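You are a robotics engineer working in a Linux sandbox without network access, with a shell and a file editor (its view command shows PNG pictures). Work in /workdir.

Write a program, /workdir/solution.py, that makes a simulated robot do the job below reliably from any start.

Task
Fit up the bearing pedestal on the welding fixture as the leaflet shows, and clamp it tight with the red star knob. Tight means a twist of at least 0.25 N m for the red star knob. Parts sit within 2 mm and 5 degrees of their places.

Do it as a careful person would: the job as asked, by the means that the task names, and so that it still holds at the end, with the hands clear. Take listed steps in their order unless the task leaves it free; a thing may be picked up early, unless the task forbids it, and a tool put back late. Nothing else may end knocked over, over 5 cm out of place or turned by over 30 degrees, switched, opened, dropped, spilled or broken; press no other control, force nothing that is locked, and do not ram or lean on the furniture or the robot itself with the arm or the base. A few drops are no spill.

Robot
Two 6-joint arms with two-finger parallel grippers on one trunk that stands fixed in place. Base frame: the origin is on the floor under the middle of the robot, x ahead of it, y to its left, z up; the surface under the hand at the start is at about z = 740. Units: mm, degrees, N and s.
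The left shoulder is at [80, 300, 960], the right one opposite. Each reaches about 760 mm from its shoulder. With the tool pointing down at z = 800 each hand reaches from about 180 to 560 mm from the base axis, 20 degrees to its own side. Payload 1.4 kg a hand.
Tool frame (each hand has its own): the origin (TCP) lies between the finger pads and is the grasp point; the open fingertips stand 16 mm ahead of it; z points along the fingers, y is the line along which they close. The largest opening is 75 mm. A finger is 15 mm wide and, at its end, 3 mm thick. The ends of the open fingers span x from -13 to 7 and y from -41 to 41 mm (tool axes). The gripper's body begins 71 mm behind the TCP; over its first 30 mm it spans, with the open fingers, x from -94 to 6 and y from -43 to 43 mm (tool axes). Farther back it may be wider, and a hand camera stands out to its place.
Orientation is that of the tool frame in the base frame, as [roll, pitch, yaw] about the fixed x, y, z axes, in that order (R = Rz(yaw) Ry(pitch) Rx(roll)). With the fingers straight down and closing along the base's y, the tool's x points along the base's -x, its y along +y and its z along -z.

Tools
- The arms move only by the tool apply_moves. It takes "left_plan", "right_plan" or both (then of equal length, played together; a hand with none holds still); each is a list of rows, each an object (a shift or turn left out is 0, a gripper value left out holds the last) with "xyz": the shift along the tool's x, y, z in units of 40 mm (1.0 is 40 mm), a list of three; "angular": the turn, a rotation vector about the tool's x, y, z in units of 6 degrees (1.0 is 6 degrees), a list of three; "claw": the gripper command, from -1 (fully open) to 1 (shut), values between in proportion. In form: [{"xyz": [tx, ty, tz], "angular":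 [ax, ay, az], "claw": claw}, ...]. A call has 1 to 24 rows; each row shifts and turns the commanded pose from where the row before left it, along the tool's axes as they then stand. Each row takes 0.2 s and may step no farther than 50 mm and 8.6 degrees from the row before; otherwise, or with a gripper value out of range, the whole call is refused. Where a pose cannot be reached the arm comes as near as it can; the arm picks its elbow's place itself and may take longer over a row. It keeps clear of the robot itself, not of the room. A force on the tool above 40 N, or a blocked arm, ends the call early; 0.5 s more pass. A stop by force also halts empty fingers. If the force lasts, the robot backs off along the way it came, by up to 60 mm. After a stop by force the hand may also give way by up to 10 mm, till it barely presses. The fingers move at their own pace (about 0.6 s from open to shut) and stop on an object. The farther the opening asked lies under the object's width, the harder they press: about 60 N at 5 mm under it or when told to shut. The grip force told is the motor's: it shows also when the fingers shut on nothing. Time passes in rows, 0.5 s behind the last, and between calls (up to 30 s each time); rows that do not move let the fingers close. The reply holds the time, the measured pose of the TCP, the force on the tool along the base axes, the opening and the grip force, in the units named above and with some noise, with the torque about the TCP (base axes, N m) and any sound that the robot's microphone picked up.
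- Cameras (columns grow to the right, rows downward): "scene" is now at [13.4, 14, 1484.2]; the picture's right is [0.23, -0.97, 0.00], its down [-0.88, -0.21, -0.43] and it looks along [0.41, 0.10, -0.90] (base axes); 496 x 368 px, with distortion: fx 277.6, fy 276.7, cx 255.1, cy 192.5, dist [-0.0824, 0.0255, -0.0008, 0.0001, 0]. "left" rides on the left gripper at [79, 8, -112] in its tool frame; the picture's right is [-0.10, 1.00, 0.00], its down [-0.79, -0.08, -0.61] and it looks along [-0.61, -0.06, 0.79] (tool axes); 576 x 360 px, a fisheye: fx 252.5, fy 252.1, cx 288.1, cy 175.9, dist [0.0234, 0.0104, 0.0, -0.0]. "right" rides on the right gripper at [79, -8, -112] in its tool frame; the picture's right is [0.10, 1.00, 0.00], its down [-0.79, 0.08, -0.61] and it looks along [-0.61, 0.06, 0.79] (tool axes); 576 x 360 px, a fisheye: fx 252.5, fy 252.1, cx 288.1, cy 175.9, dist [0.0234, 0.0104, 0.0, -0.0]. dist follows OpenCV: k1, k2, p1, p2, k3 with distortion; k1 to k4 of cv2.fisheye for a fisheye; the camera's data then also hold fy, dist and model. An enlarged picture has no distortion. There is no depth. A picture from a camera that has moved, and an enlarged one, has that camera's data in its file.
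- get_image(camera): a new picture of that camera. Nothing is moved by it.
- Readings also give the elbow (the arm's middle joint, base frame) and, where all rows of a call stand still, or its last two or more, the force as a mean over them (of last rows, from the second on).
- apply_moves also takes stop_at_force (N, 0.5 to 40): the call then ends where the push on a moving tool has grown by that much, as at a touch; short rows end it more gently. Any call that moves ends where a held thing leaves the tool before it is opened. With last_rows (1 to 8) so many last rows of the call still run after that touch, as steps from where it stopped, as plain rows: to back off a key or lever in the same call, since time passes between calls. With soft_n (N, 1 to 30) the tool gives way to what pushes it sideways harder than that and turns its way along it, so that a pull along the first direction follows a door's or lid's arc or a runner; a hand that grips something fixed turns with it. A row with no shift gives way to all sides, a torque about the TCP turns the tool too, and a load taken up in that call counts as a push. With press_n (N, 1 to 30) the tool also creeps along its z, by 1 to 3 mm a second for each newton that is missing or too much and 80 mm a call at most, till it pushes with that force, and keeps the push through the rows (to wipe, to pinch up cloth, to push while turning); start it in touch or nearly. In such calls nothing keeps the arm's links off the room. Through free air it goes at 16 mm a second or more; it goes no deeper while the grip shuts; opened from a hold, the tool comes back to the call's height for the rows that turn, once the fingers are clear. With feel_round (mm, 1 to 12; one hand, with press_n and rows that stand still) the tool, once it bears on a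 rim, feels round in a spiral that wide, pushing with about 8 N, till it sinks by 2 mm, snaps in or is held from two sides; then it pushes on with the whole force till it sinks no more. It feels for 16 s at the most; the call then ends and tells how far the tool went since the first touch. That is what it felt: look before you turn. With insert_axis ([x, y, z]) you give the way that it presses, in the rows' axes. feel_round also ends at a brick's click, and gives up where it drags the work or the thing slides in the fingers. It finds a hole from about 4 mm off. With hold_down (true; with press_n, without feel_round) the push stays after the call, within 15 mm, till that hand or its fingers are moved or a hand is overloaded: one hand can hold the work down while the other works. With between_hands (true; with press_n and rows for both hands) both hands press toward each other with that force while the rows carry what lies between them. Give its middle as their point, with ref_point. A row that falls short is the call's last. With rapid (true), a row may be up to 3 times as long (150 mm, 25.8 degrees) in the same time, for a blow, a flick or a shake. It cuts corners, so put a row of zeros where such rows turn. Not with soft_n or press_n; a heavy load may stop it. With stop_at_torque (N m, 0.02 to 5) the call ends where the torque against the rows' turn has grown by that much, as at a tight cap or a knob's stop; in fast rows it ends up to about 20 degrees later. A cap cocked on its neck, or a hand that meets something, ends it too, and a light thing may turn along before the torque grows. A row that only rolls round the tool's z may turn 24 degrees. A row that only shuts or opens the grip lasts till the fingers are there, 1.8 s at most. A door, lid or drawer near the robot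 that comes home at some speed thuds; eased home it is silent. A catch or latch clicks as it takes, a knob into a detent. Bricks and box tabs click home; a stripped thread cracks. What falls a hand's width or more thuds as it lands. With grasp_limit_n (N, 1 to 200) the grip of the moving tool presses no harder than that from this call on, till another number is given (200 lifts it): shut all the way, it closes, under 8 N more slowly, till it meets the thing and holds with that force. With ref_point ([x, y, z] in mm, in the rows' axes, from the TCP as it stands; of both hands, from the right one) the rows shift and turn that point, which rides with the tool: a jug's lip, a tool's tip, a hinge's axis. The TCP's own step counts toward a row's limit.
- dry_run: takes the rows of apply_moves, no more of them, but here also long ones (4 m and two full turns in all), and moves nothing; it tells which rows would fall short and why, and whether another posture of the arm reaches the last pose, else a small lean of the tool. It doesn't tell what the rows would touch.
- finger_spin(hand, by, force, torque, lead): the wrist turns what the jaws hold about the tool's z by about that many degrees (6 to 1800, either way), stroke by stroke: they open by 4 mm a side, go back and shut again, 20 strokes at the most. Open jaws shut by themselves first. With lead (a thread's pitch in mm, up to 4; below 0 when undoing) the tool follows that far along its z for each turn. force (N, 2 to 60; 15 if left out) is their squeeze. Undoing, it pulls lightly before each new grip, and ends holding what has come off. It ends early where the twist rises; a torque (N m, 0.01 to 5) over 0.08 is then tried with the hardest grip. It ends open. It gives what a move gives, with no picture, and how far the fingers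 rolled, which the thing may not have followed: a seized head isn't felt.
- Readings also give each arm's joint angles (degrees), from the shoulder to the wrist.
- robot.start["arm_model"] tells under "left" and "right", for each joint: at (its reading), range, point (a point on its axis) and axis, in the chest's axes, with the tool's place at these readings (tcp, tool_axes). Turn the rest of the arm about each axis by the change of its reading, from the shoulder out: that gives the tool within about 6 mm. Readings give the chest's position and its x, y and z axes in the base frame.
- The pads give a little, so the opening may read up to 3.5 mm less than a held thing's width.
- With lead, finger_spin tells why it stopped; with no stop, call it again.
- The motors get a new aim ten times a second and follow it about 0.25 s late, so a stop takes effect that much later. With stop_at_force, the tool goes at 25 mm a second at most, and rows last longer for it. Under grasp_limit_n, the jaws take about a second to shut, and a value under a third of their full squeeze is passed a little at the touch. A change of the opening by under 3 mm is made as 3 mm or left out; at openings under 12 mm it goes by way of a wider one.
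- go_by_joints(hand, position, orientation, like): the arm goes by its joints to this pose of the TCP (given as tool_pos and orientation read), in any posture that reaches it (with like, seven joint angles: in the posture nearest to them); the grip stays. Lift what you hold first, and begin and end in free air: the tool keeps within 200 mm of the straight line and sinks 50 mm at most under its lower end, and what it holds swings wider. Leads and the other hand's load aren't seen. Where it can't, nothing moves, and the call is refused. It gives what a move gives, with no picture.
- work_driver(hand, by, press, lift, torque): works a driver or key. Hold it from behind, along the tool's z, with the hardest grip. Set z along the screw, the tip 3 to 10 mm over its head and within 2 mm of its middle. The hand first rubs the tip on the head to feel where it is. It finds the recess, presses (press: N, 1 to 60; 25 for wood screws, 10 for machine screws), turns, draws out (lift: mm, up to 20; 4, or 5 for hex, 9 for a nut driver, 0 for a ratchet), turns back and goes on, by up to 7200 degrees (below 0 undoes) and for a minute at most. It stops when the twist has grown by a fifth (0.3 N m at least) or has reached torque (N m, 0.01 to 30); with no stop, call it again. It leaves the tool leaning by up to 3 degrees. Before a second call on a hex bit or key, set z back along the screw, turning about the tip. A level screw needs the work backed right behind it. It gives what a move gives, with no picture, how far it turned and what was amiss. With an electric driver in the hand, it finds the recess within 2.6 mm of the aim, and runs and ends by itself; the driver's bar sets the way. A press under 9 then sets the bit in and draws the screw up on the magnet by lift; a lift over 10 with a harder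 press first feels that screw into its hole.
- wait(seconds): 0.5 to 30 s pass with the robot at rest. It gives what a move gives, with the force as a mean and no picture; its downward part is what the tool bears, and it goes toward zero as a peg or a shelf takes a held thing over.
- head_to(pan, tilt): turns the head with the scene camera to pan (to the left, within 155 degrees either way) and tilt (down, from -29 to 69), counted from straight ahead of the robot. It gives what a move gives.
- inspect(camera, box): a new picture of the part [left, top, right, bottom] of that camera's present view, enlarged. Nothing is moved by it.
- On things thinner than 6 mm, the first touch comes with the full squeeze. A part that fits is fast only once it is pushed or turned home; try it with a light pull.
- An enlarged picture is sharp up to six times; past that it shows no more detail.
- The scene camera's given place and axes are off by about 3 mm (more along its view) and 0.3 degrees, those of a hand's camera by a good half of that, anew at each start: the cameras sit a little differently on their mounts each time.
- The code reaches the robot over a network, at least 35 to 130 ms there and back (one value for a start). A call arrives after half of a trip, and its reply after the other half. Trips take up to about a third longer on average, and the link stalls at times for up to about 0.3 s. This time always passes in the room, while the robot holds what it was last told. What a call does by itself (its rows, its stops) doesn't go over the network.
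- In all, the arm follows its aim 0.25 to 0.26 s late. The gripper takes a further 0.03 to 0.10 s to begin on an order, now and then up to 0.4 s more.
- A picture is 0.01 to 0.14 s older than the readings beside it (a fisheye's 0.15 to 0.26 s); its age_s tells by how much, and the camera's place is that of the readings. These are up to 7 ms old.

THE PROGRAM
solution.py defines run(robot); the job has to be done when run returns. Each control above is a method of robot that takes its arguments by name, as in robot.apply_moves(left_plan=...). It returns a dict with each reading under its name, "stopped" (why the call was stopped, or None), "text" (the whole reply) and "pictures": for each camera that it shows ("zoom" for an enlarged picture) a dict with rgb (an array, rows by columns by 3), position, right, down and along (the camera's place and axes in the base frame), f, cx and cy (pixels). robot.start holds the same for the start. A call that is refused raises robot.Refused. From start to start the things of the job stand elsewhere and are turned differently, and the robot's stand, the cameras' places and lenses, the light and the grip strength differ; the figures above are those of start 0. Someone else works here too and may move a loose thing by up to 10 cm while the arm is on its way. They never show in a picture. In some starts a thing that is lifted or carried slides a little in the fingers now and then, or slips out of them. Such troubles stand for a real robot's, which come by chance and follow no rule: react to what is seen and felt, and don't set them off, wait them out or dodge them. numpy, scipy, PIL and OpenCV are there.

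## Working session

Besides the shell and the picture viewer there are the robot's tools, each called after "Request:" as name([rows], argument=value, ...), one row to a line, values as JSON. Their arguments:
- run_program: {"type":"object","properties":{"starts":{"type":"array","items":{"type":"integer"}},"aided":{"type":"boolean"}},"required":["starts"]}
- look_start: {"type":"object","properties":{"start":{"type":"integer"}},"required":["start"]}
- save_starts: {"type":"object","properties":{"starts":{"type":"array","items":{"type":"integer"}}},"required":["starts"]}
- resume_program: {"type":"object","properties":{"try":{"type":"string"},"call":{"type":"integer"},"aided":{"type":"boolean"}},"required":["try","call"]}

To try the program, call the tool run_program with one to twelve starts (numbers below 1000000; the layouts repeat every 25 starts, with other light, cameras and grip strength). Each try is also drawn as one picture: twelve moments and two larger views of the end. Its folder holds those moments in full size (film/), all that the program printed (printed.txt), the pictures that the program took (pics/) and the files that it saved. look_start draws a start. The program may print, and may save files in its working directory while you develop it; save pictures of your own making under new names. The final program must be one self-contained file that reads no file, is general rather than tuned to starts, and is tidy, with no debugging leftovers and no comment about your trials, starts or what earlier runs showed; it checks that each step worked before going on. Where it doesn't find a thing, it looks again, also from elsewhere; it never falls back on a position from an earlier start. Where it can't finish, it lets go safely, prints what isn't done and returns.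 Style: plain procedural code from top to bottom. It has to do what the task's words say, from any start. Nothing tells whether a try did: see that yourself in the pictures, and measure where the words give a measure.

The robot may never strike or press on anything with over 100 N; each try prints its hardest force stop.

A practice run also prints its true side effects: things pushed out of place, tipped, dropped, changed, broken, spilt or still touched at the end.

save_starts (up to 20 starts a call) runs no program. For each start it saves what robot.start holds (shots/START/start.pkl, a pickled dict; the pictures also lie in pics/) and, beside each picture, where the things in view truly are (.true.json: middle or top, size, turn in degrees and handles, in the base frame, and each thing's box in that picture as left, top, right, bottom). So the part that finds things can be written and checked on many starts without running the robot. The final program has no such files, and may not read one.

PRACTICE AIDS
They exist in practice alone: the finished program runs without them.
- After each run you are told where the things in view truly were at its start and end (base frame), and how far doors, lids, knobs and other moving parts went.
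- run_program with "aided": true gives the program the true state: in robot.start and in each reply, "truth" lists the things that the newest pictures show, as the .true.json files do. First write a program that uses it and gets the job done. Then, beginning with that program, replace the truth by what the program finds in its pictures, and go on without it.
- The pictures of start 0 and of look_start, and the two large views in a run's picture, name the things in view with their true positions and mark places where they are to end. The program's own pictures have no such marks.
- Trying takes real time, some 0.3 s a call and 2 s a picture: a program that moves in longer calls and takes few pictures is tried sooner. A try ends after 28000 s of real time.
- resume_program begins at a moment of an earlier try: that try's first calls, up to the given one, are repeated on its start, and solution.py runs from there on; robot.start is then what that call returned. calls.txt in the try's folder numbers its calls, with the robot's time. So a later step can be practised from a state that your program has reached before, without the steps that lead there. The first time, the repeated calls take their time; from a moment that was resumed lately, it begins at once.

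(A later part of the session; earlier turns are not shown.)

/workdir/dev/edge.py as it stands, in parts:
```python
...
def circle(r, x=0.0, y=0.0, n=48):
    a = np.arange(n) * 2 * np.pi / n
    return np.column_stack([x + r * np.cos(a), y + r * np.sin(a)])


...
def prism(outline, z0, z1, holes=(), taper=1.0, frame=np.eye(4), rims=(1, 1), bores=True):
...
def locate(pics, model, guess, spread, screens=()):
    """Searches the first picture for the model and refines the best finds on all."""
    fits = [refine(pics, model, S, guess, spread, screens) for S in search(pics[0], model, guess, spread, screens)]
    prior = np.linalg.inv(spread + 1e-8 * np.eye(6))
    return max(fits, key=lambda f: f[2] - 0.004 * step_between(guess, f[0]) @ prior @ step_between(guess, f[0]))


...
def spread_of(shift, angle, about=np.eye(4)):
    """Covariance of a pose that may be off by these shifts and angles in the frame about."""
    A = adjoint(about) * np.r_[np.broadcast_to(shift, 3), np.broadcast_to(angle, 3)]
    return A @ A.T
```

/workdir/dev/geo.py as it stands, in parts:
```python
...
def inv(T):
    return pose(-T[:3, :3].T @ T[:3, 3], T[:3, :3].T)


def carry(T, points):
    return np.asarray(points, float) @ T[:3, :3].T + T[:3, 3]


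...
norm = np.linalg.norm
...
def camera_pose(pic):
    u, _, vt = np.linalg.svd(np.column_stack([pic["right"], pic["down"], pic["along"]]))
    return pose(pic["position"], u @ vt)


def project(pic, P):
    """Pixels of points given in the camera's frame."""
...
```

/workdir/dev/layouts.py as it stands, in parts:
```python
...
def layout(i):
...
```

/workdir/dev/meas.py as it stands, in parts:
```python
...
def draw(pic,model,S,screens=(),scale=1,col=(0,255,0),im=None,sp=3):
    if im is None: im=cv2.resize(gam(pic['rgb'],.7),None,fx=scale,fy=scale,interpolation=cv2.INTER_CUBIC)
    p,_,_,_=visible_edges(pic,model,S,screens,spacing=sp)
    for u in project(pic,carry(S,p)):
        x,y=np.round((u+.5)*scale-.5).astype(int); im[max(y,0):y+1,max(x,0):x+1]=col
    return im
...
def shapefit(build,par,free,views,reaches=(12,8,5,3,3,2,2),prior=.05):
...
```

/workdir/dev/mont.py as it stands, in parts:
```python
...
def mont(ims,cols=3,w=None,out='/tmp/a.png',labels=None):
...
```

```bash
cd /workdir; cat dev/geo.py dev/edge.py
```

```text
import numpy as np
import cv2
from scipy.optimize import least_squares
from scipy.spatial.transform import Rotation

# ---------------------------------------------------------------- poses


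def turn(vector):
    """Rotation matrix of a rotation vector in degrees."""
    return cv2.Rodrigues(np.radians(np.array(vector, float)))[0]


def turn_vector(R):
    return Rotation.from_matrix(R).as_rotvec(degrees=True)


def pose(p=(0, 0, 0), R=np.eye(3)):
    T = np.eye(4)
    T[:3, :3] = R
    T[:3, 3] = p
    return T


def flat_pose(x, y, z, yaw=0.0):
    return pose((x, y, z), turn((0, 0, yaw)))


def inv(T):
    return pose(-T[:3, :3].T @ T[:3, 3], T[:3, :3].T)


def carry(T, points):
    return np.asarray(points, float) @ T[:3, :3].T + T[:3, 3]


def nudged(T, step):
    """T shifted (mm) and turned (degrees) along and about its own axes."""
    return T @ pose(step[:3], turn(step[3:]))


def gap(A, B):
    """Shift and turn from A to B in the outer frame."""
    return np.r_[B[:3, 3] - A[:3, 3], turn_vector(B[:3, :3] @ A[:3, :3].T)]


def yaw_of(T):
    return np.degrees(np.arctan2(T[1, 0], T[0, 0]))


def lean_of(T):
    return np.degrees(np.arccos(np.clip(T[2, 2], -1, 1)))


def unit(v):
    return v / (np.linalg.norm(v, axis=-1, keepdims=True) + 1e-12)


norm = np.linalg.norm

# ---------------------------------------------------------------- cameras


def camera_pose(pic):
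    u, _, vt = np.linalg.svd(np.column_stack([pic["right"], pic["down"], pic["along"]]))
    return pose(pic["position"], u @ vt)


def project(pic, P):
    """Pixels of points given in the camera's frame."""
    model = pic.get("model")
    if model == "fisheye":
        k = pic["dist"]
        r = np.hypot(P[..., 0], P[..., 1]) + 1e-9
        a = np.arctan2(r, P[..., 2])
        scale = a * (1 + k[0] * a**2 + k[1] * a**4 + k[2] * a**6 + k[3] * a**8) / r
        x, y = P[..., 0] * scale, P[..., 1] * scale
    else:
        z = np.maximum(P[..., 2], 1e-3)
        x, y = P[..., 0] / z, P[..., 1] / z
        if model == "radial":
            k1, k2, p1, p2, k3 = pic["dist"]
            s = np.minimum(x * x + y * y, 4.0)
            g = 1 + k1 * s + k2 * s**2 + k3 * s**3
            x, y = (x * g + 2 * p1 * x * y + p2 * (s + 2 * x * x),
                    y * g + 2 * p2 * x * y + p1 * (s + 2 * y * y))
    return np.stack([pic["f"] * x + pic["cx"], pic.get("fy", pic["f"]) * y + pic["cy"]], -1)
# ---------------------------------------------------------------- solids
# A model is a list of prisms. A prism holds its edges, with the normals of the
# two faces that meet there, and a raster of its cross-section for hiding.

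RASTER = 4.0


def circle(r, x=0.0, y=0.0, n=48):
    a = np.arange(n) * 2 * np.pi / n
    return np.column_stack([x + r * np.cos(a), y + r * np.sin(a)])


def oblong(w, d, x=0.0, y=0.0):
    return np.array([[-w, -d], [w, -d], [w, d], [-w, d]]) / 2 + (x, y)


def mirrored(half):
    """Closed outline from its right half, listed from the bottom up."""
    half = np.array(half, float)
    return np.vstack([half, half[::-1] * (-1, 1)])


def prism(outline, z0, z1, holes=(), taper=1.0, frame=np.eye(4), rims=(1, 1), bores=True):
    edges = []
    for k, loop in enumerate([outline] + [h[::-1] for h in holes]):
        n = len(loop)
        low = np.column_stack([loop, np.full(n, z0)])
        top = np.column_stack([loop * taper, np.full(n, z1)])
        side = unit(np.cross(np.roll(low, -1, 0) - low, top - low))
        before = np.roll(side, 1, 0)
        up = np.tile([0.0, 0.0, 1.0], (n, 1))
        sharp = np.ones((n, 1))
        if rims[1]:
            edges.append(np.hstack([top, np.roll(top, -1, 0), side, up, sharp]))
        if k == 0 or bores:
            if rims[0]:
                edges.append(np.hstack([low, np.roll(low, -1, 0), side, -up, sharp]))
            edges.append(np.hstack([low, top, side, before, (side * before).sum(1, keepdims=True) < 0.8]))
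    e = np.vstack(edges)
    R = frame[:3, :3]
    e = np.hstack([carry(frame, e[:, :3]), carry(frame, e[:, 3:6]), e[:, 6:9] @ R.T, e[:, 9:12] @ R.T, e[:, 12:]])
    core = outline * min(taper, 1.0)
    lo, hi = core.min(0), core.max(0)
    section = np.zeros(np.ceil((hi - lo) * RASTER).astype(int)[::-1] + 2, np.uint8)
    cv2.fillPoly(section, [np.round((p - lo) * RASTER).astype(np.int32) for p in [core, *holes]], 1)
    section = cv2.erode(section, np.ones((3, 3)), borderValue=0)
    return dict(edges=e, into=inv(frame), lo=np.r_[lo, z0] + 0.15, hi=np.r_[hi, z1] - 0.15, section=section)


def placed(model, T):
    """The model moved by T."""
    R = T[:3, :3]
    moved = []
    for s in model:
        e = s["edges"]
        e = np.hstack([carry(T, e[:, :3]), carry(T, e[:, 3:6]), e[:, 6:9] @ R.T, e[:, 9:12] @ R.T, e[:, 12:]])
        moved.append(dict(s, edges=e, into=s["into"] @ inv(T)))
    return moved


def inside(solid, q):
    """Whether points, given in the solid's own frame, lie in its cross-section."""
    cell = np.round((q[..., :2] - solid["lo"][:2] + 0.15) * RASTER).astype(int)
    h, w = solid["section"].shape
    return solid["section"][np.clip(cell[..., 1], 0, h - 1), np.clip(cell[..., 0], 0, w - 1)] > 0


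def hidden(solids, eye, points):
    out = np.zeros(len(points), bool)
    for s in solids:
        p = carry(s["into"], points)
        d = carry(s["into"], eye) - p + 1e-9
        a, b = (s["lo"] - p) / d, (s["hi"] - p) / d
        near = np.maximum(np.minimum(a, b).max(1), 0.0)
        far = np.minimum(np.maximum(a, b).min(1), 1.0)
        k = np.flatnonzero((near < far) & ~out)
        if len(k):
            t = near[k, None] + (far - near)[k, None] * np.linspace(0, 1, 20)
            out[k] = inside(s, p[k, None] + t[..., None] * d[k, None]).any(1)
    return out


def visible_edges(pic, model, seen_as, screens=(), spacing=5.0, margin=3):
    """Points on the model's visible edges, with the edges' directions.

    seen_as is the model's pose in the camera's frame; screens are solids in that frame."""
    eye = inv(seen_as)[:3, 3]
    e = np.vstack([s["edges"] for s in model])
    view = unit(eye - (e[:, :3] + e[:, 3:6]) / 2)
    f1, f2 = (view * e[:, 6:9]).sum(1), (view * e[:, 9:12]).sum(1)
    ids = np.flatnonzero(np.where(e[:, 12] > 0, np.maximum(f1, f2) > 0, f1 * f2 < 0))
    a, b = e[ids, :3], e[ids, 3:6]
    length = norm(project(pic, carry(seen_as, a)) - project(pic, carry(seen_as, b)), axis=1)
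    total = np.cumsum(np.minimum(length, 1500))
    at = np.arange(spacing / 2, total[-1], spacing)
    k = np.searchsorted(total, at)
    part = 1 - (total[k] - at) / np.minimum(length, 1500)[k]
    points, along = a[k] + part[:, None] * (b - a)[k], unit(b - a)[k]
    P = carry(seen_as, points)
    uv = project(pic, P)
    h, w = pic["rgb"].shape[:2]
    ok = (P[:, 2] > 10) & (uv > margin).all(1) & (uv < (w - 1 - margin, h - 1 - margin)).all(1)
    ok[ok] = ~hidden(model, eye, points[ok])
    ok[ok] = ~hidden(screens, np.zeros(3), P[ok])
    return points[ok], along[ok], ids[k][ok], part[ok]


# ---------------------------------------------------------------- fitting models to pictures


def tones(pic, blur):
    """The picture, smoothed, on a scale where dark and bright edges count alike."""
    if ("tones", blur) not in pic:
        pic["tones", blur] = cv2.GaussianBlur(np.sqrt(pic["rgb"].astype(np.float32) + 6), (0, 0), blur)
    return pic["tones", blur]


def across(pic, seen_as, points, along):
    uv = project(pic, carry(seen_as, points))
    t = unit(project(pic, carry(seen_as, points + 0.1 * along)) - uv)
    return uv, np.column_stack([-t[:, 1], t[:, 0]])


def edge_profile(pic, uv, normal, reach, blur=0.8):
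    """Strength of the step in tone at each whole pixel along the normals."""
    s = np.arange(-reach - 1, reach + 2, dtype=np.float32)
    tangent = normal[:, ::-1] * (1, -1)
    total = 0
    for side in (-2, 0, 2):
        at = ((uv + side * tangent)[:, None] + s[None, :, None] * normal[:, None]).astype(np.float32)
        total = total + cv2.remap(tones(pic, blur), at, None, cv2.INTER_LINEAR, borderMode=cv2.BORDER_REPLICATE)
    return norm(total[:, 2:] - total[:, :-2], axis=2) / 3


def nearest_edges(pic, uv, normal, reach, floor=0.35):
    """Offset to the likeliest picture edge along each normal, and its weight."""
    g = edge_profile(pic, uv, normal, reach + 1)
    left, mid, right = g[:, :-2], g[:, 1:-1], g[:, 2:]
    s = np.arange(-reach, reach + 1)
    peak = (mid >= left) & (mid > right) & (mid > floor)
    merit = peak * mid / (mid + 3 * floor) / (1 + (s / (0.6 * reach)) ** 2)
    i, k = np.arange(len(uv)), merit.argmax(1)
    bend = np.minimum(left[i, k] - 2 * mid[i, k] + right[i, k], -1e-6)
    offset = s[k] + np.clip(0.5 * (left[i, k] - right[i, k]) / bend, -0.5, 0.5)
    return offset, peak[i, k] * mid[i, k] / (mid[i, k] + 2 * floor)


def edge_maps(pic, slack):
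    """For eight directions: how surely an edge of that direction lies within slack pixels."""
    if "sharp maps" not in pic:
        t = tones(pic, 1.0)
        gx, gy = cv2.Sobel(t, -1, 1, 0) / 4, cv2.Sobel(t, -1, 0, 1) / 4
        xx, xy, yy = (gx * gx).sum(2), (gx * gy).sum(2), (gy * gy).sum(2)
        pic["sharp maps"] = []
        for a in np.arange(8) * np.pi / 8:
            c, s = float(np.cos(a)), float(np.sin(a))
            power = np.maximum(c * c * xx + 2 * c * s * xy + s * s * yy, 0)
            m = np.maximum(np.sqrt(power) - 2 * np.sqrt(np.maximum(xx + yy - power, 0)) - 0.25, 0)
            pic["sharp maps"].append(m / (m + 0.5))
    if ("maps", slack) not in pic:
        disc = cv2.getStructuringElement(cv2.MORPH_ELLIPSE, (2 * slack - 1, 2 * slack - 1))
        wide = [cv2.GaussianBlur(cv2.dilate(m, disc), (0, 0), 0.5 * slack + 0.3) for m in pic["sharp maps"]]
        pic["maps", slack] = np.array([m - 0.6 * cv2.blur(m, (8 * slack + 15, 8 * slack + 15)) for m in wide])
    return pic["maps", slack]


def search(pic, model, guess, spread, screens=(), keep=3):
    """The poses near guess that best lay the model's edges on the picture's.

    spread is the guess's covariance along and about the model's axes."""
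    points, along, _, _ = visible_edges(pic, model, guess, screens)
    if len(points) < 12:
        return [guess]
    points, along = points[::len(points) // 200 + 1], along[::len(points) // 200 + 1]
    uv, normal = across(pic, guess, points, along)
    root = np.linalg.cholesky(spread + 1e-8 * np.eye(6))
    wander = max(norm(project(pic, carry(nudged(guess, r), points)) - uv, axis=1).mean() for r in root.T)
    if wander < 1.5:
        return [guess]
    h, w = pic["rgb"].shape[:2]
    rng = np.random.default_rng(0)
    z = rng.normal(size=(int(np.clip(200 * wander, 600, 4000)), 6)) * 1.3
    z[0] = 0
    for slack in [s for s in (10, 6, 3) if s < wander * 0.7] + [2, 1]:
        x = z @ root.T
        R = guess[:3, :3] @ Rotation.from_rotvec(x[:, 3:], degrees=True).as_matrix()
        P = points @ R.transpose(0, 2, 1) + carry(guess, x[:, :3])[:, None]
        at = project(pic, P)
        t = project(pic, P + 0.1 * along @ R.transpose(0, 2, 1)) - at
        way = np.round(np.arctan2(t[..., 0], -t[..., 1]) * 8 / np.pi).astype(int) % 8
        u, v = np.round(at).astype(int).transpose(2, 0, 1)
        seen = (u >= 0) & (u < w) & (v >= 0) & (v < h)
        score = (edge_maps(pic, slack)[way, v.clip(0, h - 1), u.clip(0, w - 1)] * seen).mean(1)
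        order = np.argsort(0.003 * (z * z).sum(1) - score)
        best = []
        while len(order) and len(best) < 12:
            best.append(order[0])
            order = order[norm(at[order, ::10] - at[order[0], ::10], axis=2).mean(1) > 1.5 * slack]
        found = [nudged(guess, x[k]) for k in best[:keep]]
        sizes = rng.choice([0.3, 0.6, 1.2], size=(len(best), 120, 1)) * min(slack / wander, 0.6)
        sizes[:, 0] = 0
        z = (z[best][:, None] + sizes * rng.normal(size=(len(best), 120, 6))).reshape(-1, 6)
    return found


def step_between(A, B):
    """The step that nudges A into B."""
    D = inv(A) @ B
    return np.r_[D[:3, 3], turn_vector(D[:3, :3])]


def refine(pics, model, start, guess, spread, screens=(), reaches=(6, 4, 3, 2, 2)):
    """Fits the model to pictures taken from one place.

    Returns its pose, the information that the edges gave on it, and the share of its edges found."""
    S, prior = start, np.linalg.inv(spread + 1e-8 * np.eye(6))
    info, share = np.zeros((6, 6)), 0.0
    for n, reach in enumerate(reaches):
        if n % 2 == 0:
            samples = [visible_edges(pic, model, S, screens, 4.0)[:2] for pic in pics]
        rows, misses, weights = [], [], []
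        for pic, (points, along) in zip(pics, samples):
            if len(points):
                uv, normal = across(pic, S, points, along)
                offset, weight = nearest_edges(pic, uv, normal, reach)
                moved = [project(pic, carry(nudged(S, d), points)) - uv for d in 0.01 * np.eye(6)]
                rows.append(np.column_stack([(m * normal).sum(1) * 100 for m in moved]))
                misses.append(offset)
                weights.append(weight)
        if sum(map(len, misses)) < 12:
            return S, np.zeros((6, 6)), 0.0
        J, miss, weight = np.vstack(rows), np.concatenate(misses), np.concatenate(weights)
        pull, x = step_between(S, guess), np.zeros(6)
        for _ in range(6):
            w = weight / (1 + ((miss - J @ x) / (0.3 * reach)) ** 2) * min(1.0, 12 / np.sqrt(len(miss))) * 0.5
            info = (J.T * w) @ J
            x = np.linalg.solve(info + prior, (J.T * w) @ miss + prior @ pull)
        S = nudged(S, x)
        share = np.mean((weight > 0) & (np.abs(miss - J @ x) < 1.2))
    return S, info, share


def locate(pics, model, guess, spread, screens=()):
    """Searches the first picture for the model and refines the best finds on all."""
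    fits = [refine(pics, model, S, guess, spread, screens) for S in search(pics[0], model, guess, spread, screens)]
    prior = np.linalg.inv(spread + 1e-8 * np.eye(6))
    return max(fits, key=lambda f: f[2] - 0.004 * step_between(guess, f[0]) @ prior @ step_between(guess, f[0]))


def adjoint(T):
    """Turns a step in the frame T into the same step in the outer frame."""
    R, (x, y, z) = T[:3, :3], T[:3, 3]
    lever = np.radians([[0, -z, y], [z, 0, -x], [-y, x, 0]])
    return np.block([[R, lever @ R], [np.zeros((3, 3)), R]])


def spread_of(shift, angle, about=np.eye(4)):
    """Covariance of a pose that may be off by these shifts and angles in the frame about."""
    A = adjoint(about) * np.r_[np.broadcast_to(shift, 3), np.broadcast_to(angle, 3)]
    return A @ A.T
```

```bash
cd /workdir; cat dev/kin.py dev/models.py dev/base.py dev/meas.py dev/mont.py dev/layouts.py
```

```text
# ---------------------------------------------------------------- the arms

SIDE = {"left": 1.0, "right": -1.0}
UPPER_ARM, FOREARM, ELBOW_BEND, WRIST_LINK = 264.0, 252.2, 13.74, 74.0
WRIST_TO_TCP = np.array([44.0, 0.0, 166.7])
JOINT_LOW = np.array([-148.0, -88.0, 2.0, -88.0, 2.0, -118.0])
JOINT_HIGH = np.array([173.0, 118.0, 175.0, 88.0, 178.0, 118.0])
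DOWN = np.diag([-1.0, 1.0, -1.0])


def tool_pose(p, yaw=0.0, tilt=0.0):
    """Fingers down and closing level, swung by tilt towards the heading yaw."""
    return pose(p, turn((0, 0, yaw)) @ turn((0, -tilt, 0)) @ DOWN)


def joints_for(hand, T):
    """Joint angles for tool poses (..., 4, 4), and how many degrees they keep from their limits."""
    R, side = T[..., :3, :3], SIDE[hand]
    wrist = T[..., :3, 3] - R @ WRIST_TO_TCP - (60.0, 300.0 * side, 960.0)
    swing = np.arctan2(wrist[..., 1], wrist[..., 0])
    out = np.stack([np.cos(swing), np.sin(swing), 0 * swing], -1)
    left = np.stack([-np.sin(swing), np.cos(swing), 0 * swing], -1)
    z = R[..., 2]
    pitch = np.pi - np.arctan2((z * out).sum(-1), -z[..., 2])
    lean = np.arcsin(np.clip((z * left).sum(-1), -1, 1))
    roll = np.arctan2(-(R[..., 0] * left).sum(-1), (R[..., 1] * left).sum(-1))
    r = np.hypot(wrist[..., 0], wrist[..., 1]) - 20.0 - WRIST_LINK * np.sin(pitch)
    h = wrist[..., 2] - WRIST_LINK * np.cos(pitch)
    c = (r * r + h * h - UPPER_ARM**2 - FOREARM**2) / (2 * UPPER_ARM * FOREARM)
    bend = np.arccos(np.clip(c, -1, 1))
    shoulder = np.arctan2(r, h) - np.arctan2(FOREARM * np.sin(bend), UPPER_ARM + FOREARM * np.cos(bend))
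    q = np.degrees(np.stack([-side * swing, shoulder, bend, pitch - shoulder - bend, side * lean, side * roll], -1))
    q += (0, 0, ELBOW_BEND, -ELBOW_BEND, 90, 0)
    room = np.minimum(q - JOINT_LOW, JOINT_HIGH - q).min(-1)
    return q, np.minimum(room, np.where(c < 1, np.degrees(bend) - 15, -15 - 200 * (c - 1)))


def arm_frames(hand, q):
    """The tool's pose at these joint angles, and a point and the axis of each joint."""
    side = SIDE[hand]
    links = [((60, 300 * side, 960), (0, 0, -side), q[0]), ((20, 0, 0), (0, 1, 0), q[1]),
             ((0, 0, UPPER_ARM), (0, 1, 0), q[2] - ELBOW_BEND), ((0, 0, FOREARM), (0, 1, 0), q[3] + ELBOW_BEND),
             ((0, 0, WRIST_LINK), (-side, 0, 0), q[4] - 90), ((0, 0, 0), (0, 0, -side), q[5])]
    T, points, axes = np.eye(4), [], []
    for shift, axis, angle in links:
        T = T @ pose(shift, turn(np.multiply(axis, angle)))
        points.append(T[:3, 3])
        axes.append(T[:3, :3] @ axis)
    return T @ pose(WRIST_TO_TCP), np.array(points), np.array(axes)
# ---------------------------------------------------------------- the things
# Each has its origin in the middle of its underside, x along its length and z up.

UPRIGHT = pose(R=turn((90, 0, 0)))
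GRID = [circle(8.3, x, y) for x in (-100, -50, 0, 50, 100) for y in (-50, 0, 50) if x or y]
STUD_TOP = 106.8
FIXTURE = [prism(oblong(250, 149.6), -32, 0, GRID, bores=False, rims=(0, 1)),
           prism(circle(22.1), 0, 10), prism(circle(4.85, n=36), 10, STUD_TOP, rims=(0, 1))]
FOOT = [prism(oblong(128, 58), 0, 6, [circle(7.2), circle(6.5, 50), circle(6.5, -50)]
              + [oblong(17.2, 7.2, x, y) for x in (-33, 33) for y in (-18, 18)])]
TOP = [prism(oblong(80, 58), 0, 6, [circle(10.3), oblong(27.1, 7, 0, 18), oblong(27.1, 7, 0, -18)])]
SIDE_PLATE = [prism(mirrored([(25, 5.5), (25, 0), (41, 0), (41, 5.5), (48, 5.5), (40, 53.5), (30.55, 53.5),
                              (30.55, 29.3), (23.45, 29.3), (23.45, 53.5), (13, 53.5), (13, 59)]),
                    -3, 3, frame=UPRIGHT)]
WEB = [prism(mirrored([(14.5, 0), (14.5, 24.7), (21.5, 24.7), (21.5, 0), (29, 0), (29, 48)]), -3, 3, frame=UPRIGHT)]
RACK = [prism(oblong(120, 180), 0, 18.8, [oblong(98.8, 7.5, 0, 23), oblong(98.8, 7.5, 0, 69),
                                          oblong(61, 7.5, 0, -23), oblong(61, 7.5, 0, -69)], bores=False, rims=(0, 1))]
import numpy as np, cv2, pickle, time
from scipy.spatial.transform import Rotation as Rot
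np.set_printoptions(precision=2,suppress=True,linewidth=170)
def pose0(R,p):
    T=np.eye(4);T[:3,:3]=R;T[:3,3]=p;return T
def reading(r,h):
    return pose0(Rot.from_euler('xyz',r[h+'_orientation'],degrees=True).as_matrix(),r[h+'_tool_pos'])
def rv(R): return Rot.from_matrix(R).as_rotvec(degrees=True)
def rm(v): return Rot.from_rotvec(np.array(v,float),degrees=True).as_matrix()
DOWN=np.diag([-1.,1,-1])
def tool(p,yaw=0,tilt=0):
    return pose0(rm([0,0,yaw])@rm([0,-tilt,0])@DOWN,p)
def rows_to(A,B,step=30,turn=6,claw=None,n=None):
    w=rv(A[:3,:3].T@B[:3,:3]);d=B[:3,3]-A[:3,3]
    if n is None: n=max(1,int(np.ceil(max(np.linalg.norm(d)/step,np.linalg.norm(w)/turn))))
    rows=[]
    for i in range(n):
        R=A[:3,:3]@rm(w*i/n)
        row={'xyz':(R.T@d/n/40).tolist(),'angular':(w/n/6).tolist()}
        if claw is not None: row['claw']=claw
        rows.append(row)
    return rows
def diff(A,B): return np.r_[B[:3,3]-A[:3,3],rv(B[:3,:3]@A[:3,:3].T)]
class Rig:
    def __init__(s,robot):
        s.robot=robot;s.C={h:reading(robot.start,h) for h in('left','right')};s.r=robot.start;s.log=[]
    def go(s,h,B,extra=0,opts={},**k):
        rows=rows_to(s.C[h],B,**k)+[{}]*extra
        for i in range(0,len(rows),24):
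            r=s.robot.apply_moves(**{h+'_plan':rows[i:i+24]},**opts)
        s.C[h]=B;s.r=r
        return r
    def pic(s,cam,box=None,tag=''):
        r=s.robot.get_image(camera=cam) if box is None else s.robot.inspect(camera=cam,box=[float(b) for b in box])
        p=list(r['pictures'].values())[0]
        s.log.append(dict(tag=tag,cam=cam,box=box,pic=p,r={k:v for k,v in s.r.items() if k not in('pictures','text')},C=dict(s.C),truth=r.get('truth')))
        return p
    def dump(s,name='log.pkl'):
        pickle.dump(s.log,open(name,'wb'))
import sys,pickle; sys.path.insert(0,'/workdir/dev')
exec(open('/workdir/dev/geo.py').read()); exec(open('/workdir/dev/edge.py').read())
from mont import mont,gam
from base import reading
np.set_printoptions(precision=2,suppress=True,linewidth=170)
def draw(pic,model,S,screens=(),scale=1,col=(0,255,0),im=None,sp=3):
    if im is None: im=cv2.resize(gam(pic['rgb'],.7),None,fx=scale,fy=scale,interpolation=cv2.INTER_CUBIC)
    p,_,_,_=visible_edges(pic,model,S,screens,spacing=sp)
    for u in project(pic,carry(S,p)):
        x,y=np.round((u+.5)*scale-.5).astype(int); im[max(y,0):y+1,max(x,0):x+1]=col
    return im
def pnp(pic,S,P,uv):
    f=lambda x:(project(pic,carry(nudged(S,x),P))-uv).ravel()
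    r=least_squares(f,np.zeros(6)); return nudged(S,r.x),np.abs(r.fun).max()
def shapefit(build,par,free,views,reaches=(12,8,5,3,3,2,2),prior=.05):
    # views: list of [pic,S]
    par=dict(par)
    for reach in reaches:
        model=build(par);obs=[]
        for pic,S in views:
            p,a,ids,t=visible_edges(pic,model,S,spacing=3)
            uv,n=across(pic,S,p,a);o,w=nearest_edges(pic,uv,n,reach)
            k=w>0;obs.append((ids[k],t[k],(uv+o[:,None]*n)[k],n[k],w[k]))
        x0=np.array([par[k] for k in free]);cache={}
        def f(x):
            key=tuple(x[:len(free)])
            if key not in cache: cache[key]=np.vstack([s['edges'] for s in build({**par,**dict(zip(free,x))})])
            e=cache[key];out=[prior*(x[:len(free)]-x0)]
            for j,((pic,S),(ids,t,m,n,w)) in enumerate(zip(views,obs)):
                P=e[ids,:3]+t[:,None]*(e[ids,3:6]-e[ids,:3])
                out.append(w*((project(pic,carry(nudged(S,x[len(free)+6*j:][:6]),P))-m)*n).sum(1))
            return np.concatenate(out)
        r=least_squares(f,np.r_[x0,np.zeros(6*len(views))],loss='cauchy',f_scale=reach/5,max_nfev=8)
        par.update(zip(free,r.x))
        for j,v in enumerate(views): v[1]=nudged(v[1],r.x[len(free)+6*j:][:6])
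    print({k:round(float(par[k]),2) for k in free},'med',np.median(np.abs(r.fun)))
    return par
import json
def loadpic(f):
    p=json.load(open(f+'.json'));p={k:(np.array(v) if isinstance(v,list) else v) for k,v in p.items()};p['rgb']=cv2.imread(f+'.png')[:,:,::-1].copy();return p
UPRIGHT=pose(R=turn((90,0,0)))
import sys,pickle,cv2,numpy as np
def mont(ims,cols=3,w=None,out='/tmp/a.png',labels=None):
    w=w or max(i.shape[1] for i in ims)
    ims=[cv2.resize(i,(w,int(round(i.shape[0]*w/i.shape[1]))),interpolation=cv2.INTER_AREA if w<i.shape[1] else cv2.INTER_CUBIC) for i in ims]
    h=max(i.shape[0] for i in ims)
    rows=-(-len(ims)//cols)
    M=np.zeros((rows*h,cols*w,3),np.uint8)
    for k,i in enumerate(ims):
        i=i.copy()
        cv2.putText(i,str(labels[k] if labels else k),(3,14),0,.45,(255,255,0),1)
        M[k//cols*h:k//cols*h+i.shape[0],k%cols*w:k%cols*w+w]=i
    cv2.imwrite(out,M[:,:,::-1])
def gam(i,g=.6): return (255*(i/255.)**g).astype(np.uint8)
if __name__=='__main__':
    L=pickle.load(open(sys.argv[1],'rb'))
    idx=[int(a) for a in sys.argv[2].split(',')]
    mont([gam(L[i]['pic']['rgb'],.75) for i in idx],int(sys.argv[3]) if len(sys.argv)>3 else 3,out=sys.argv[4] if len(sys.argv)>4 else '/tmp/a.png',labels=idx)
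import json,glob
def layout(i):
    T={}
    for c in ('scene','left','right'):
        for t in json.load(open(f'/workdir/shots/{i}/pics/000_{c}.true.json'))['things']:
            T[(t['name'],tuple(t['centre']))]=t
    out={}
    for (n,c),t in T.items(): out.setdefault(n,[]).append(flat_pose(c[0],c[1],t['foot_top_z'][0],t['yaw']))
    tip=out['tip holder'][0]
    out['fixture']=[flat_pose(tip[0,3]+90,tip[1,3]-450,775.5,-90)]
    for n in('side plate','cross web'): out[n].sort(key=lambda T:T[0,3])
    return out
```

```bash
cd /workdir; ls runs; cat shots/0/pics/000_scene.true.json | head -c 3500
```

```text
001_start0
003_start0
004_start0
005_start0
006_start0
006_start25
006_start50
007_start3
008_start0
009_start6
{"time_s": 0.0, "things": [{"name": "locating pin", "centre": [285.0, 225.0, 762.0], "size": [24.0, 24.0, 44.0], "yaw": -144.0, "tilt": 0, "foot_top_z": [740.0, 784.0], "box": [201, 198, 210, 208]}, {"name": "locating pin", "centre": [634.0, -228.0, 762.0], "size": [24.0, 24.0, 44.0], "yaw": 142.0, "tilt": 0, "foot_top_z": [740.0, 784.0], "box": [367, 131, 376, 142]}, {"name": "foot plate", "centre": [440.0, 299.0, 763.0], "size": [128.0, 58.0, 6.0], "yaw": -116.0, "tilt": 0, "foot_top_z": [760.0, 766.0], "box": [177, 136, 219, 171]}, {"name": "top plate", "centre": [526.0, 257.0, 763.0], "size": [80.0, 58.0, 6.0], "yaw": -116.0, "tilt": 0, "foot_top_z": [760.0, 766.0], "box": [204, 121, 234, 146]}, {"name": "side plate", "centre": [489.0, -224.0, 774.0], "size": [96.0, 6.0, 59.0], "yaw": -86.0, "tilt": 0, "foot_top_z": [745.0, 804.0], "box": [352, 164, 386, 177]}, {"name": "cross web", "centre": [397.0, -230.0, 769.0], "size": [58.0, 6.0, 48.0], "yaw": -86.0, "tilt": 0, "foot_top_z": [745.0, 793.0], "box": [358, 193, 383, 204]}, {"name": "side plate",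 "centre": [535.0, -221.0, 774.0], "size": [96.0, 6.0, 59.0], "yaw": -86.0, "tilt": 0, "foot_top_z": [745.0, 804.0], "box": [352, 151, 386, 165]}, {"name": "cross web", "centre": [443.0, -227.0, 769.0], "size": [58.0, 6.0, 48.0], "yaw": -86.0, "tilt": 0, "foot_top_z": [745.0, 793.0], "box": [358, 179, 383, 190]}, {"name": "turned boss", "centre": [304.0, 439.0, 751.0], "size": [34.0, 34.0, 22.0], "yaw": -27.0, "tilt": 0, "foot_top_z": [740.0, 761.0], "box": [134, 176, 147, 189]}, {"name": "copper clamp pad", "centre": [323.0, 367.0, 745.0], "size": [40.0, 40.0, 10.0], "yaw": 9.0, "tilt": 0, "foot_top_z": [740.0, 750.0], "box": [158, 177, 172, 190]}, {"name": "red star knob", "centre": [323.0, -31.0, 753.0], "size": [46.0, 41.0, 26.0], "yaw": -131.0, "tilt": 0, "foot_top_z": [740.0, 766.0], "box": [288, 202, 305, 217]}, {"name": "plate rest", "centre": [483.0, 278.0, 750.0], "size": [100.0, 170.0, 20.0], "yaw": -116.0, "tilt": 0, "foot_top_z": [740.0, 760.0], "box": [180, 122, 238, 173]}, {"name": "plate holder", "centre": [466.0, -225.0, 749.0], "size": [120.0, 180.0, 19.0], "yaw": -86.0, "tilt": 0, "foot_top_z": [740.0, 759.0], "box": [346, 153, 388, 214]}, {"name": "pin holder", "centre": [315.0, -205.0, 751.0], "size": [110.0, 50.0, 22.0], "yaw": -90.0, "tilt": 0, "foot_top_z": [740.0, 762.0], "box": [335, 212, 377, 241]}, {"name": "new tip", "centre": [380.0, 490.0, 767.0], "size": [13.0, 13.0, 43.0], "yaw": -90.0, "tilt": 0, "foot_top_z": [746.0, 789.0], "box": [130, 152, 137, 160]}, {"name": "tip holder", "centre": [380.0, 490.0, 747.0], "size": [60.0, 60.0, 15.0], "yaw": -90.0, "tilt": 0, "foot_top_z": [740.0, 755.0], "box": [123, 149, 149, 171]}]}
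```

View /workdir/start0/pics/000_scene.png

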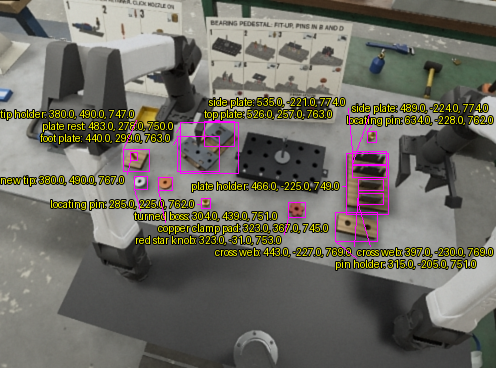

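```bash
cd /workdir; export OMP_NUM_THREADS=1; python3 - <<'E'
import pickle
L=pickle.load(open('runs/009_start6/log.pkl','rb'))
for i,l in enumerate(L): print(i,l['tag'],l['cam'],l['box'],l['pic']['rgb'].shape, round(l['pic']['f']))
for t in L[0]['truth'] or []: print(t)
E
python3 dev/mont.py runs/009_start6/log.pkl 1,3,5,7,9,11,13,14 4 /tmp/a.png
```

```text
0  left None (360, 576, 3) 252
1  left [np.float64(234.1935547537032), np.float64(106.94697382279986), np.float64(354.1935547537032), np.float64(178.94697382279986)] (576, 576, 3) 1162
2  left None (360, 576, 3) 252
3  left [np.float64(229.83735376344094), np.float64(89.6180810752374), np.float64(349.83735376344094), np.float64(161.6180810752374)] (576, 576, 3) 1146
4  left None (360, 576, 3) 252
5  left [np.float64(239.19197825739082), np.float64(109.76664863175336), np.float64(349.1919782573908), np.float64(175.76664863175336)] (576, 576, 3) 1274
6  left None (360, 576, 3) 252
7  left [np.float64(234.256629785722), np.float64(90.35051838350722), np.float64(344.256629785722), np.float64(156.35051838350722)] (576, 576, 3) 1255
8  right None (360, 576, 3) 252
9  right [np.float64(226.20502307843856), np.float64(100.76869386116525), np.float64(346.20502307843856), np.float64(172.76869386116525)] (576, 576, 3) 1157
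10  right None (360, 576, 3) 252
11  right [np.float64(227.09140807973853), np.float64(85.65225939047922), np.float64(347.0914080797385), np.float64(157.65225939047923)] (576, 576, 3) 1142
12  left None (360, 576, 3) 252
13  left [np.float64(243.0573461559552), np.float64(88.61137625024966), np.float64(343.0573461559552), np.float64(148.61137625024966)] (576, 576, 3) 1383
14  left [170, 60, 410, 220] (576, 576, 3) 524
```

View /tmp/a.png

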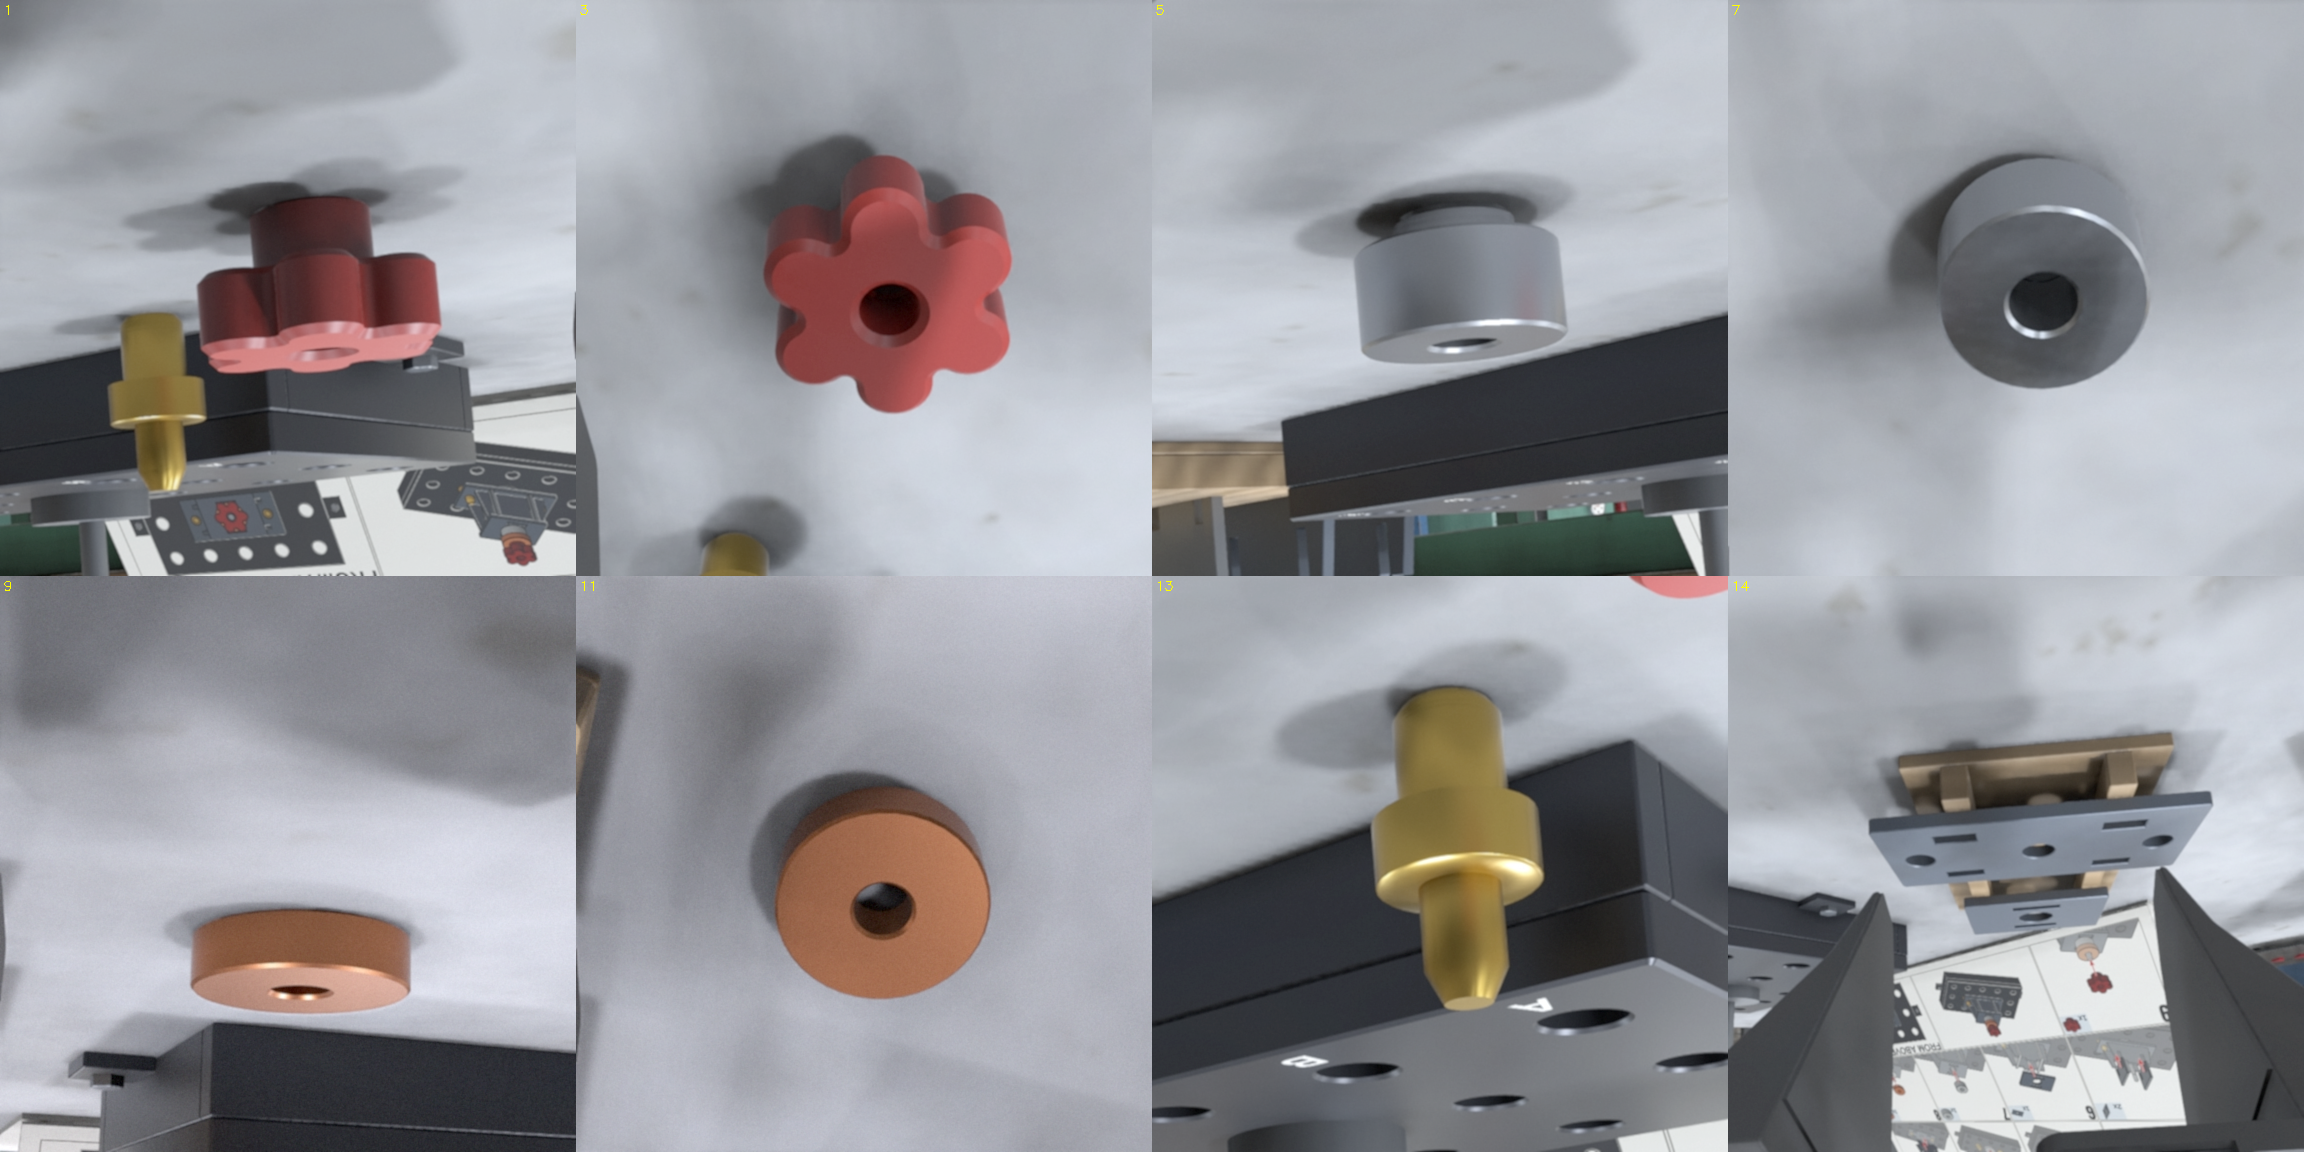

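```bash
cd /workdir; export OMP_NUM_THREADS=1; cat > /tmp/fit.py <<'E'
exec(open('/workdir/dev/meas.py').read()); exec(open('/workdir/dev/layouts.py').read())
L=pickle.load(open('runs/009_start6/log.pkl','rb')); lay=layout(6)
def star(c,r,core,n=120):
    a=np.arange(n)*2*np.pi/n; b=(a+np.pi/6)%(np.pi/3)-np.pi/6
    d=r*r-(c*np.sin(b))**2
    R=np.maximum(np.where(d>0,c*np.cos(b)+np.sqrt(np.abs(d)),0),core)
    return np.column_stack([R*np.cos(a),R*np.sin(a)])
def knob(p): return [prism(circle(p['hub']),0,p['z1'],rims=(1,0)),prism(star(p['c'],p['r'],p['core']),p['z1'],25.5,[circle(p['h'])],bores=False)]
def boss(p): return [prism(circle(p['sp']),0,p['z1'],rims=(1,0)),prism(circle(17),p['z1'],p['z2'],[circle(p['h'])],bores=False)]
def pad(p): return [prism(circle(20),0,p['z1'],[circle(p['h'])],bores=False)]
def pin(p): return [prism(circle(p['s']),0,p['z1'],rims=(1,0)),prism(circle(12),p['z1'],p['z2']),prism(circle(p['u']),p['z2'],p['z3'],rims=(1,0)),prism(circle(p['u']),p['z3'],44,taper=p['t'],rims=(0,1))]
jobs=[('red star knob',knob,dict(hub=11,z1=12,c=16,r=7,core=17.5,h=6),[1,3]),('turned boss',boss,dict(sp=10,z1=5.5,z2=21.5,h=5.8),[5,7]),('copper clamp pad',pad,dict(z1=10,h=5.8),[9,11]),('locating pin',pin,dict(s=8,z1=16,z2=26,u=6,z3=38,t=.6),[13])]
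ims=[]
for name,build,par,idx in jobs:
    views=[]
    for i in idx:
        pic=L[i]['pic'];C=camera_pose(pic)
        W=min(lay[name],key=lambda T:norm(project(pic,carry(inv(C),T[:3,3]))-288))
        G=inv(C)@W
        S,info,share=locate([pic],build(par),G,spread_of(8,(2.5,2.5,5)))
        print(name,i,share); views.append([pic,S])
    par=shapefit(build,par,list(par),views,reaches=(8,6,5,3,3,2,2),prior=.3)
    for pic,S in views: ims.append(draw(pic,build(par),S,sp=2))
mont(ims,4)
E
python3 /tmp/fit.py
```

```text
red star knob 1 0.4357142857142857
red star knob 3 0.5545023696682464
{'hub': 11.2, 'z1': 13.13, 'c': 16.31, 'r': 7.24, 'core': 16.49, 'h': 5.39} med 0.25095044382823833
turned boss 5 0.7876447876447876
turned boss 7 0.6923076923076923
{'sp': 9.98, 'z1': 4.88, 'z2': 20.46, 'h': 5.54} med 0.14872410657254037
copper clamp pad 9 0.7268722466960352
copper clamp pad 11 0.7465277777777778
{'z1': 10.14, 'h': 6.18} med 0.17219934468598916
locating pin 13 0.6088235294117647
{'s': 7.71, 'z1': 16.99, 'z2': 26.53, 'u': 6.03, 'z3': 39.12, 't': 0.58} med 0.2550779614169627
```

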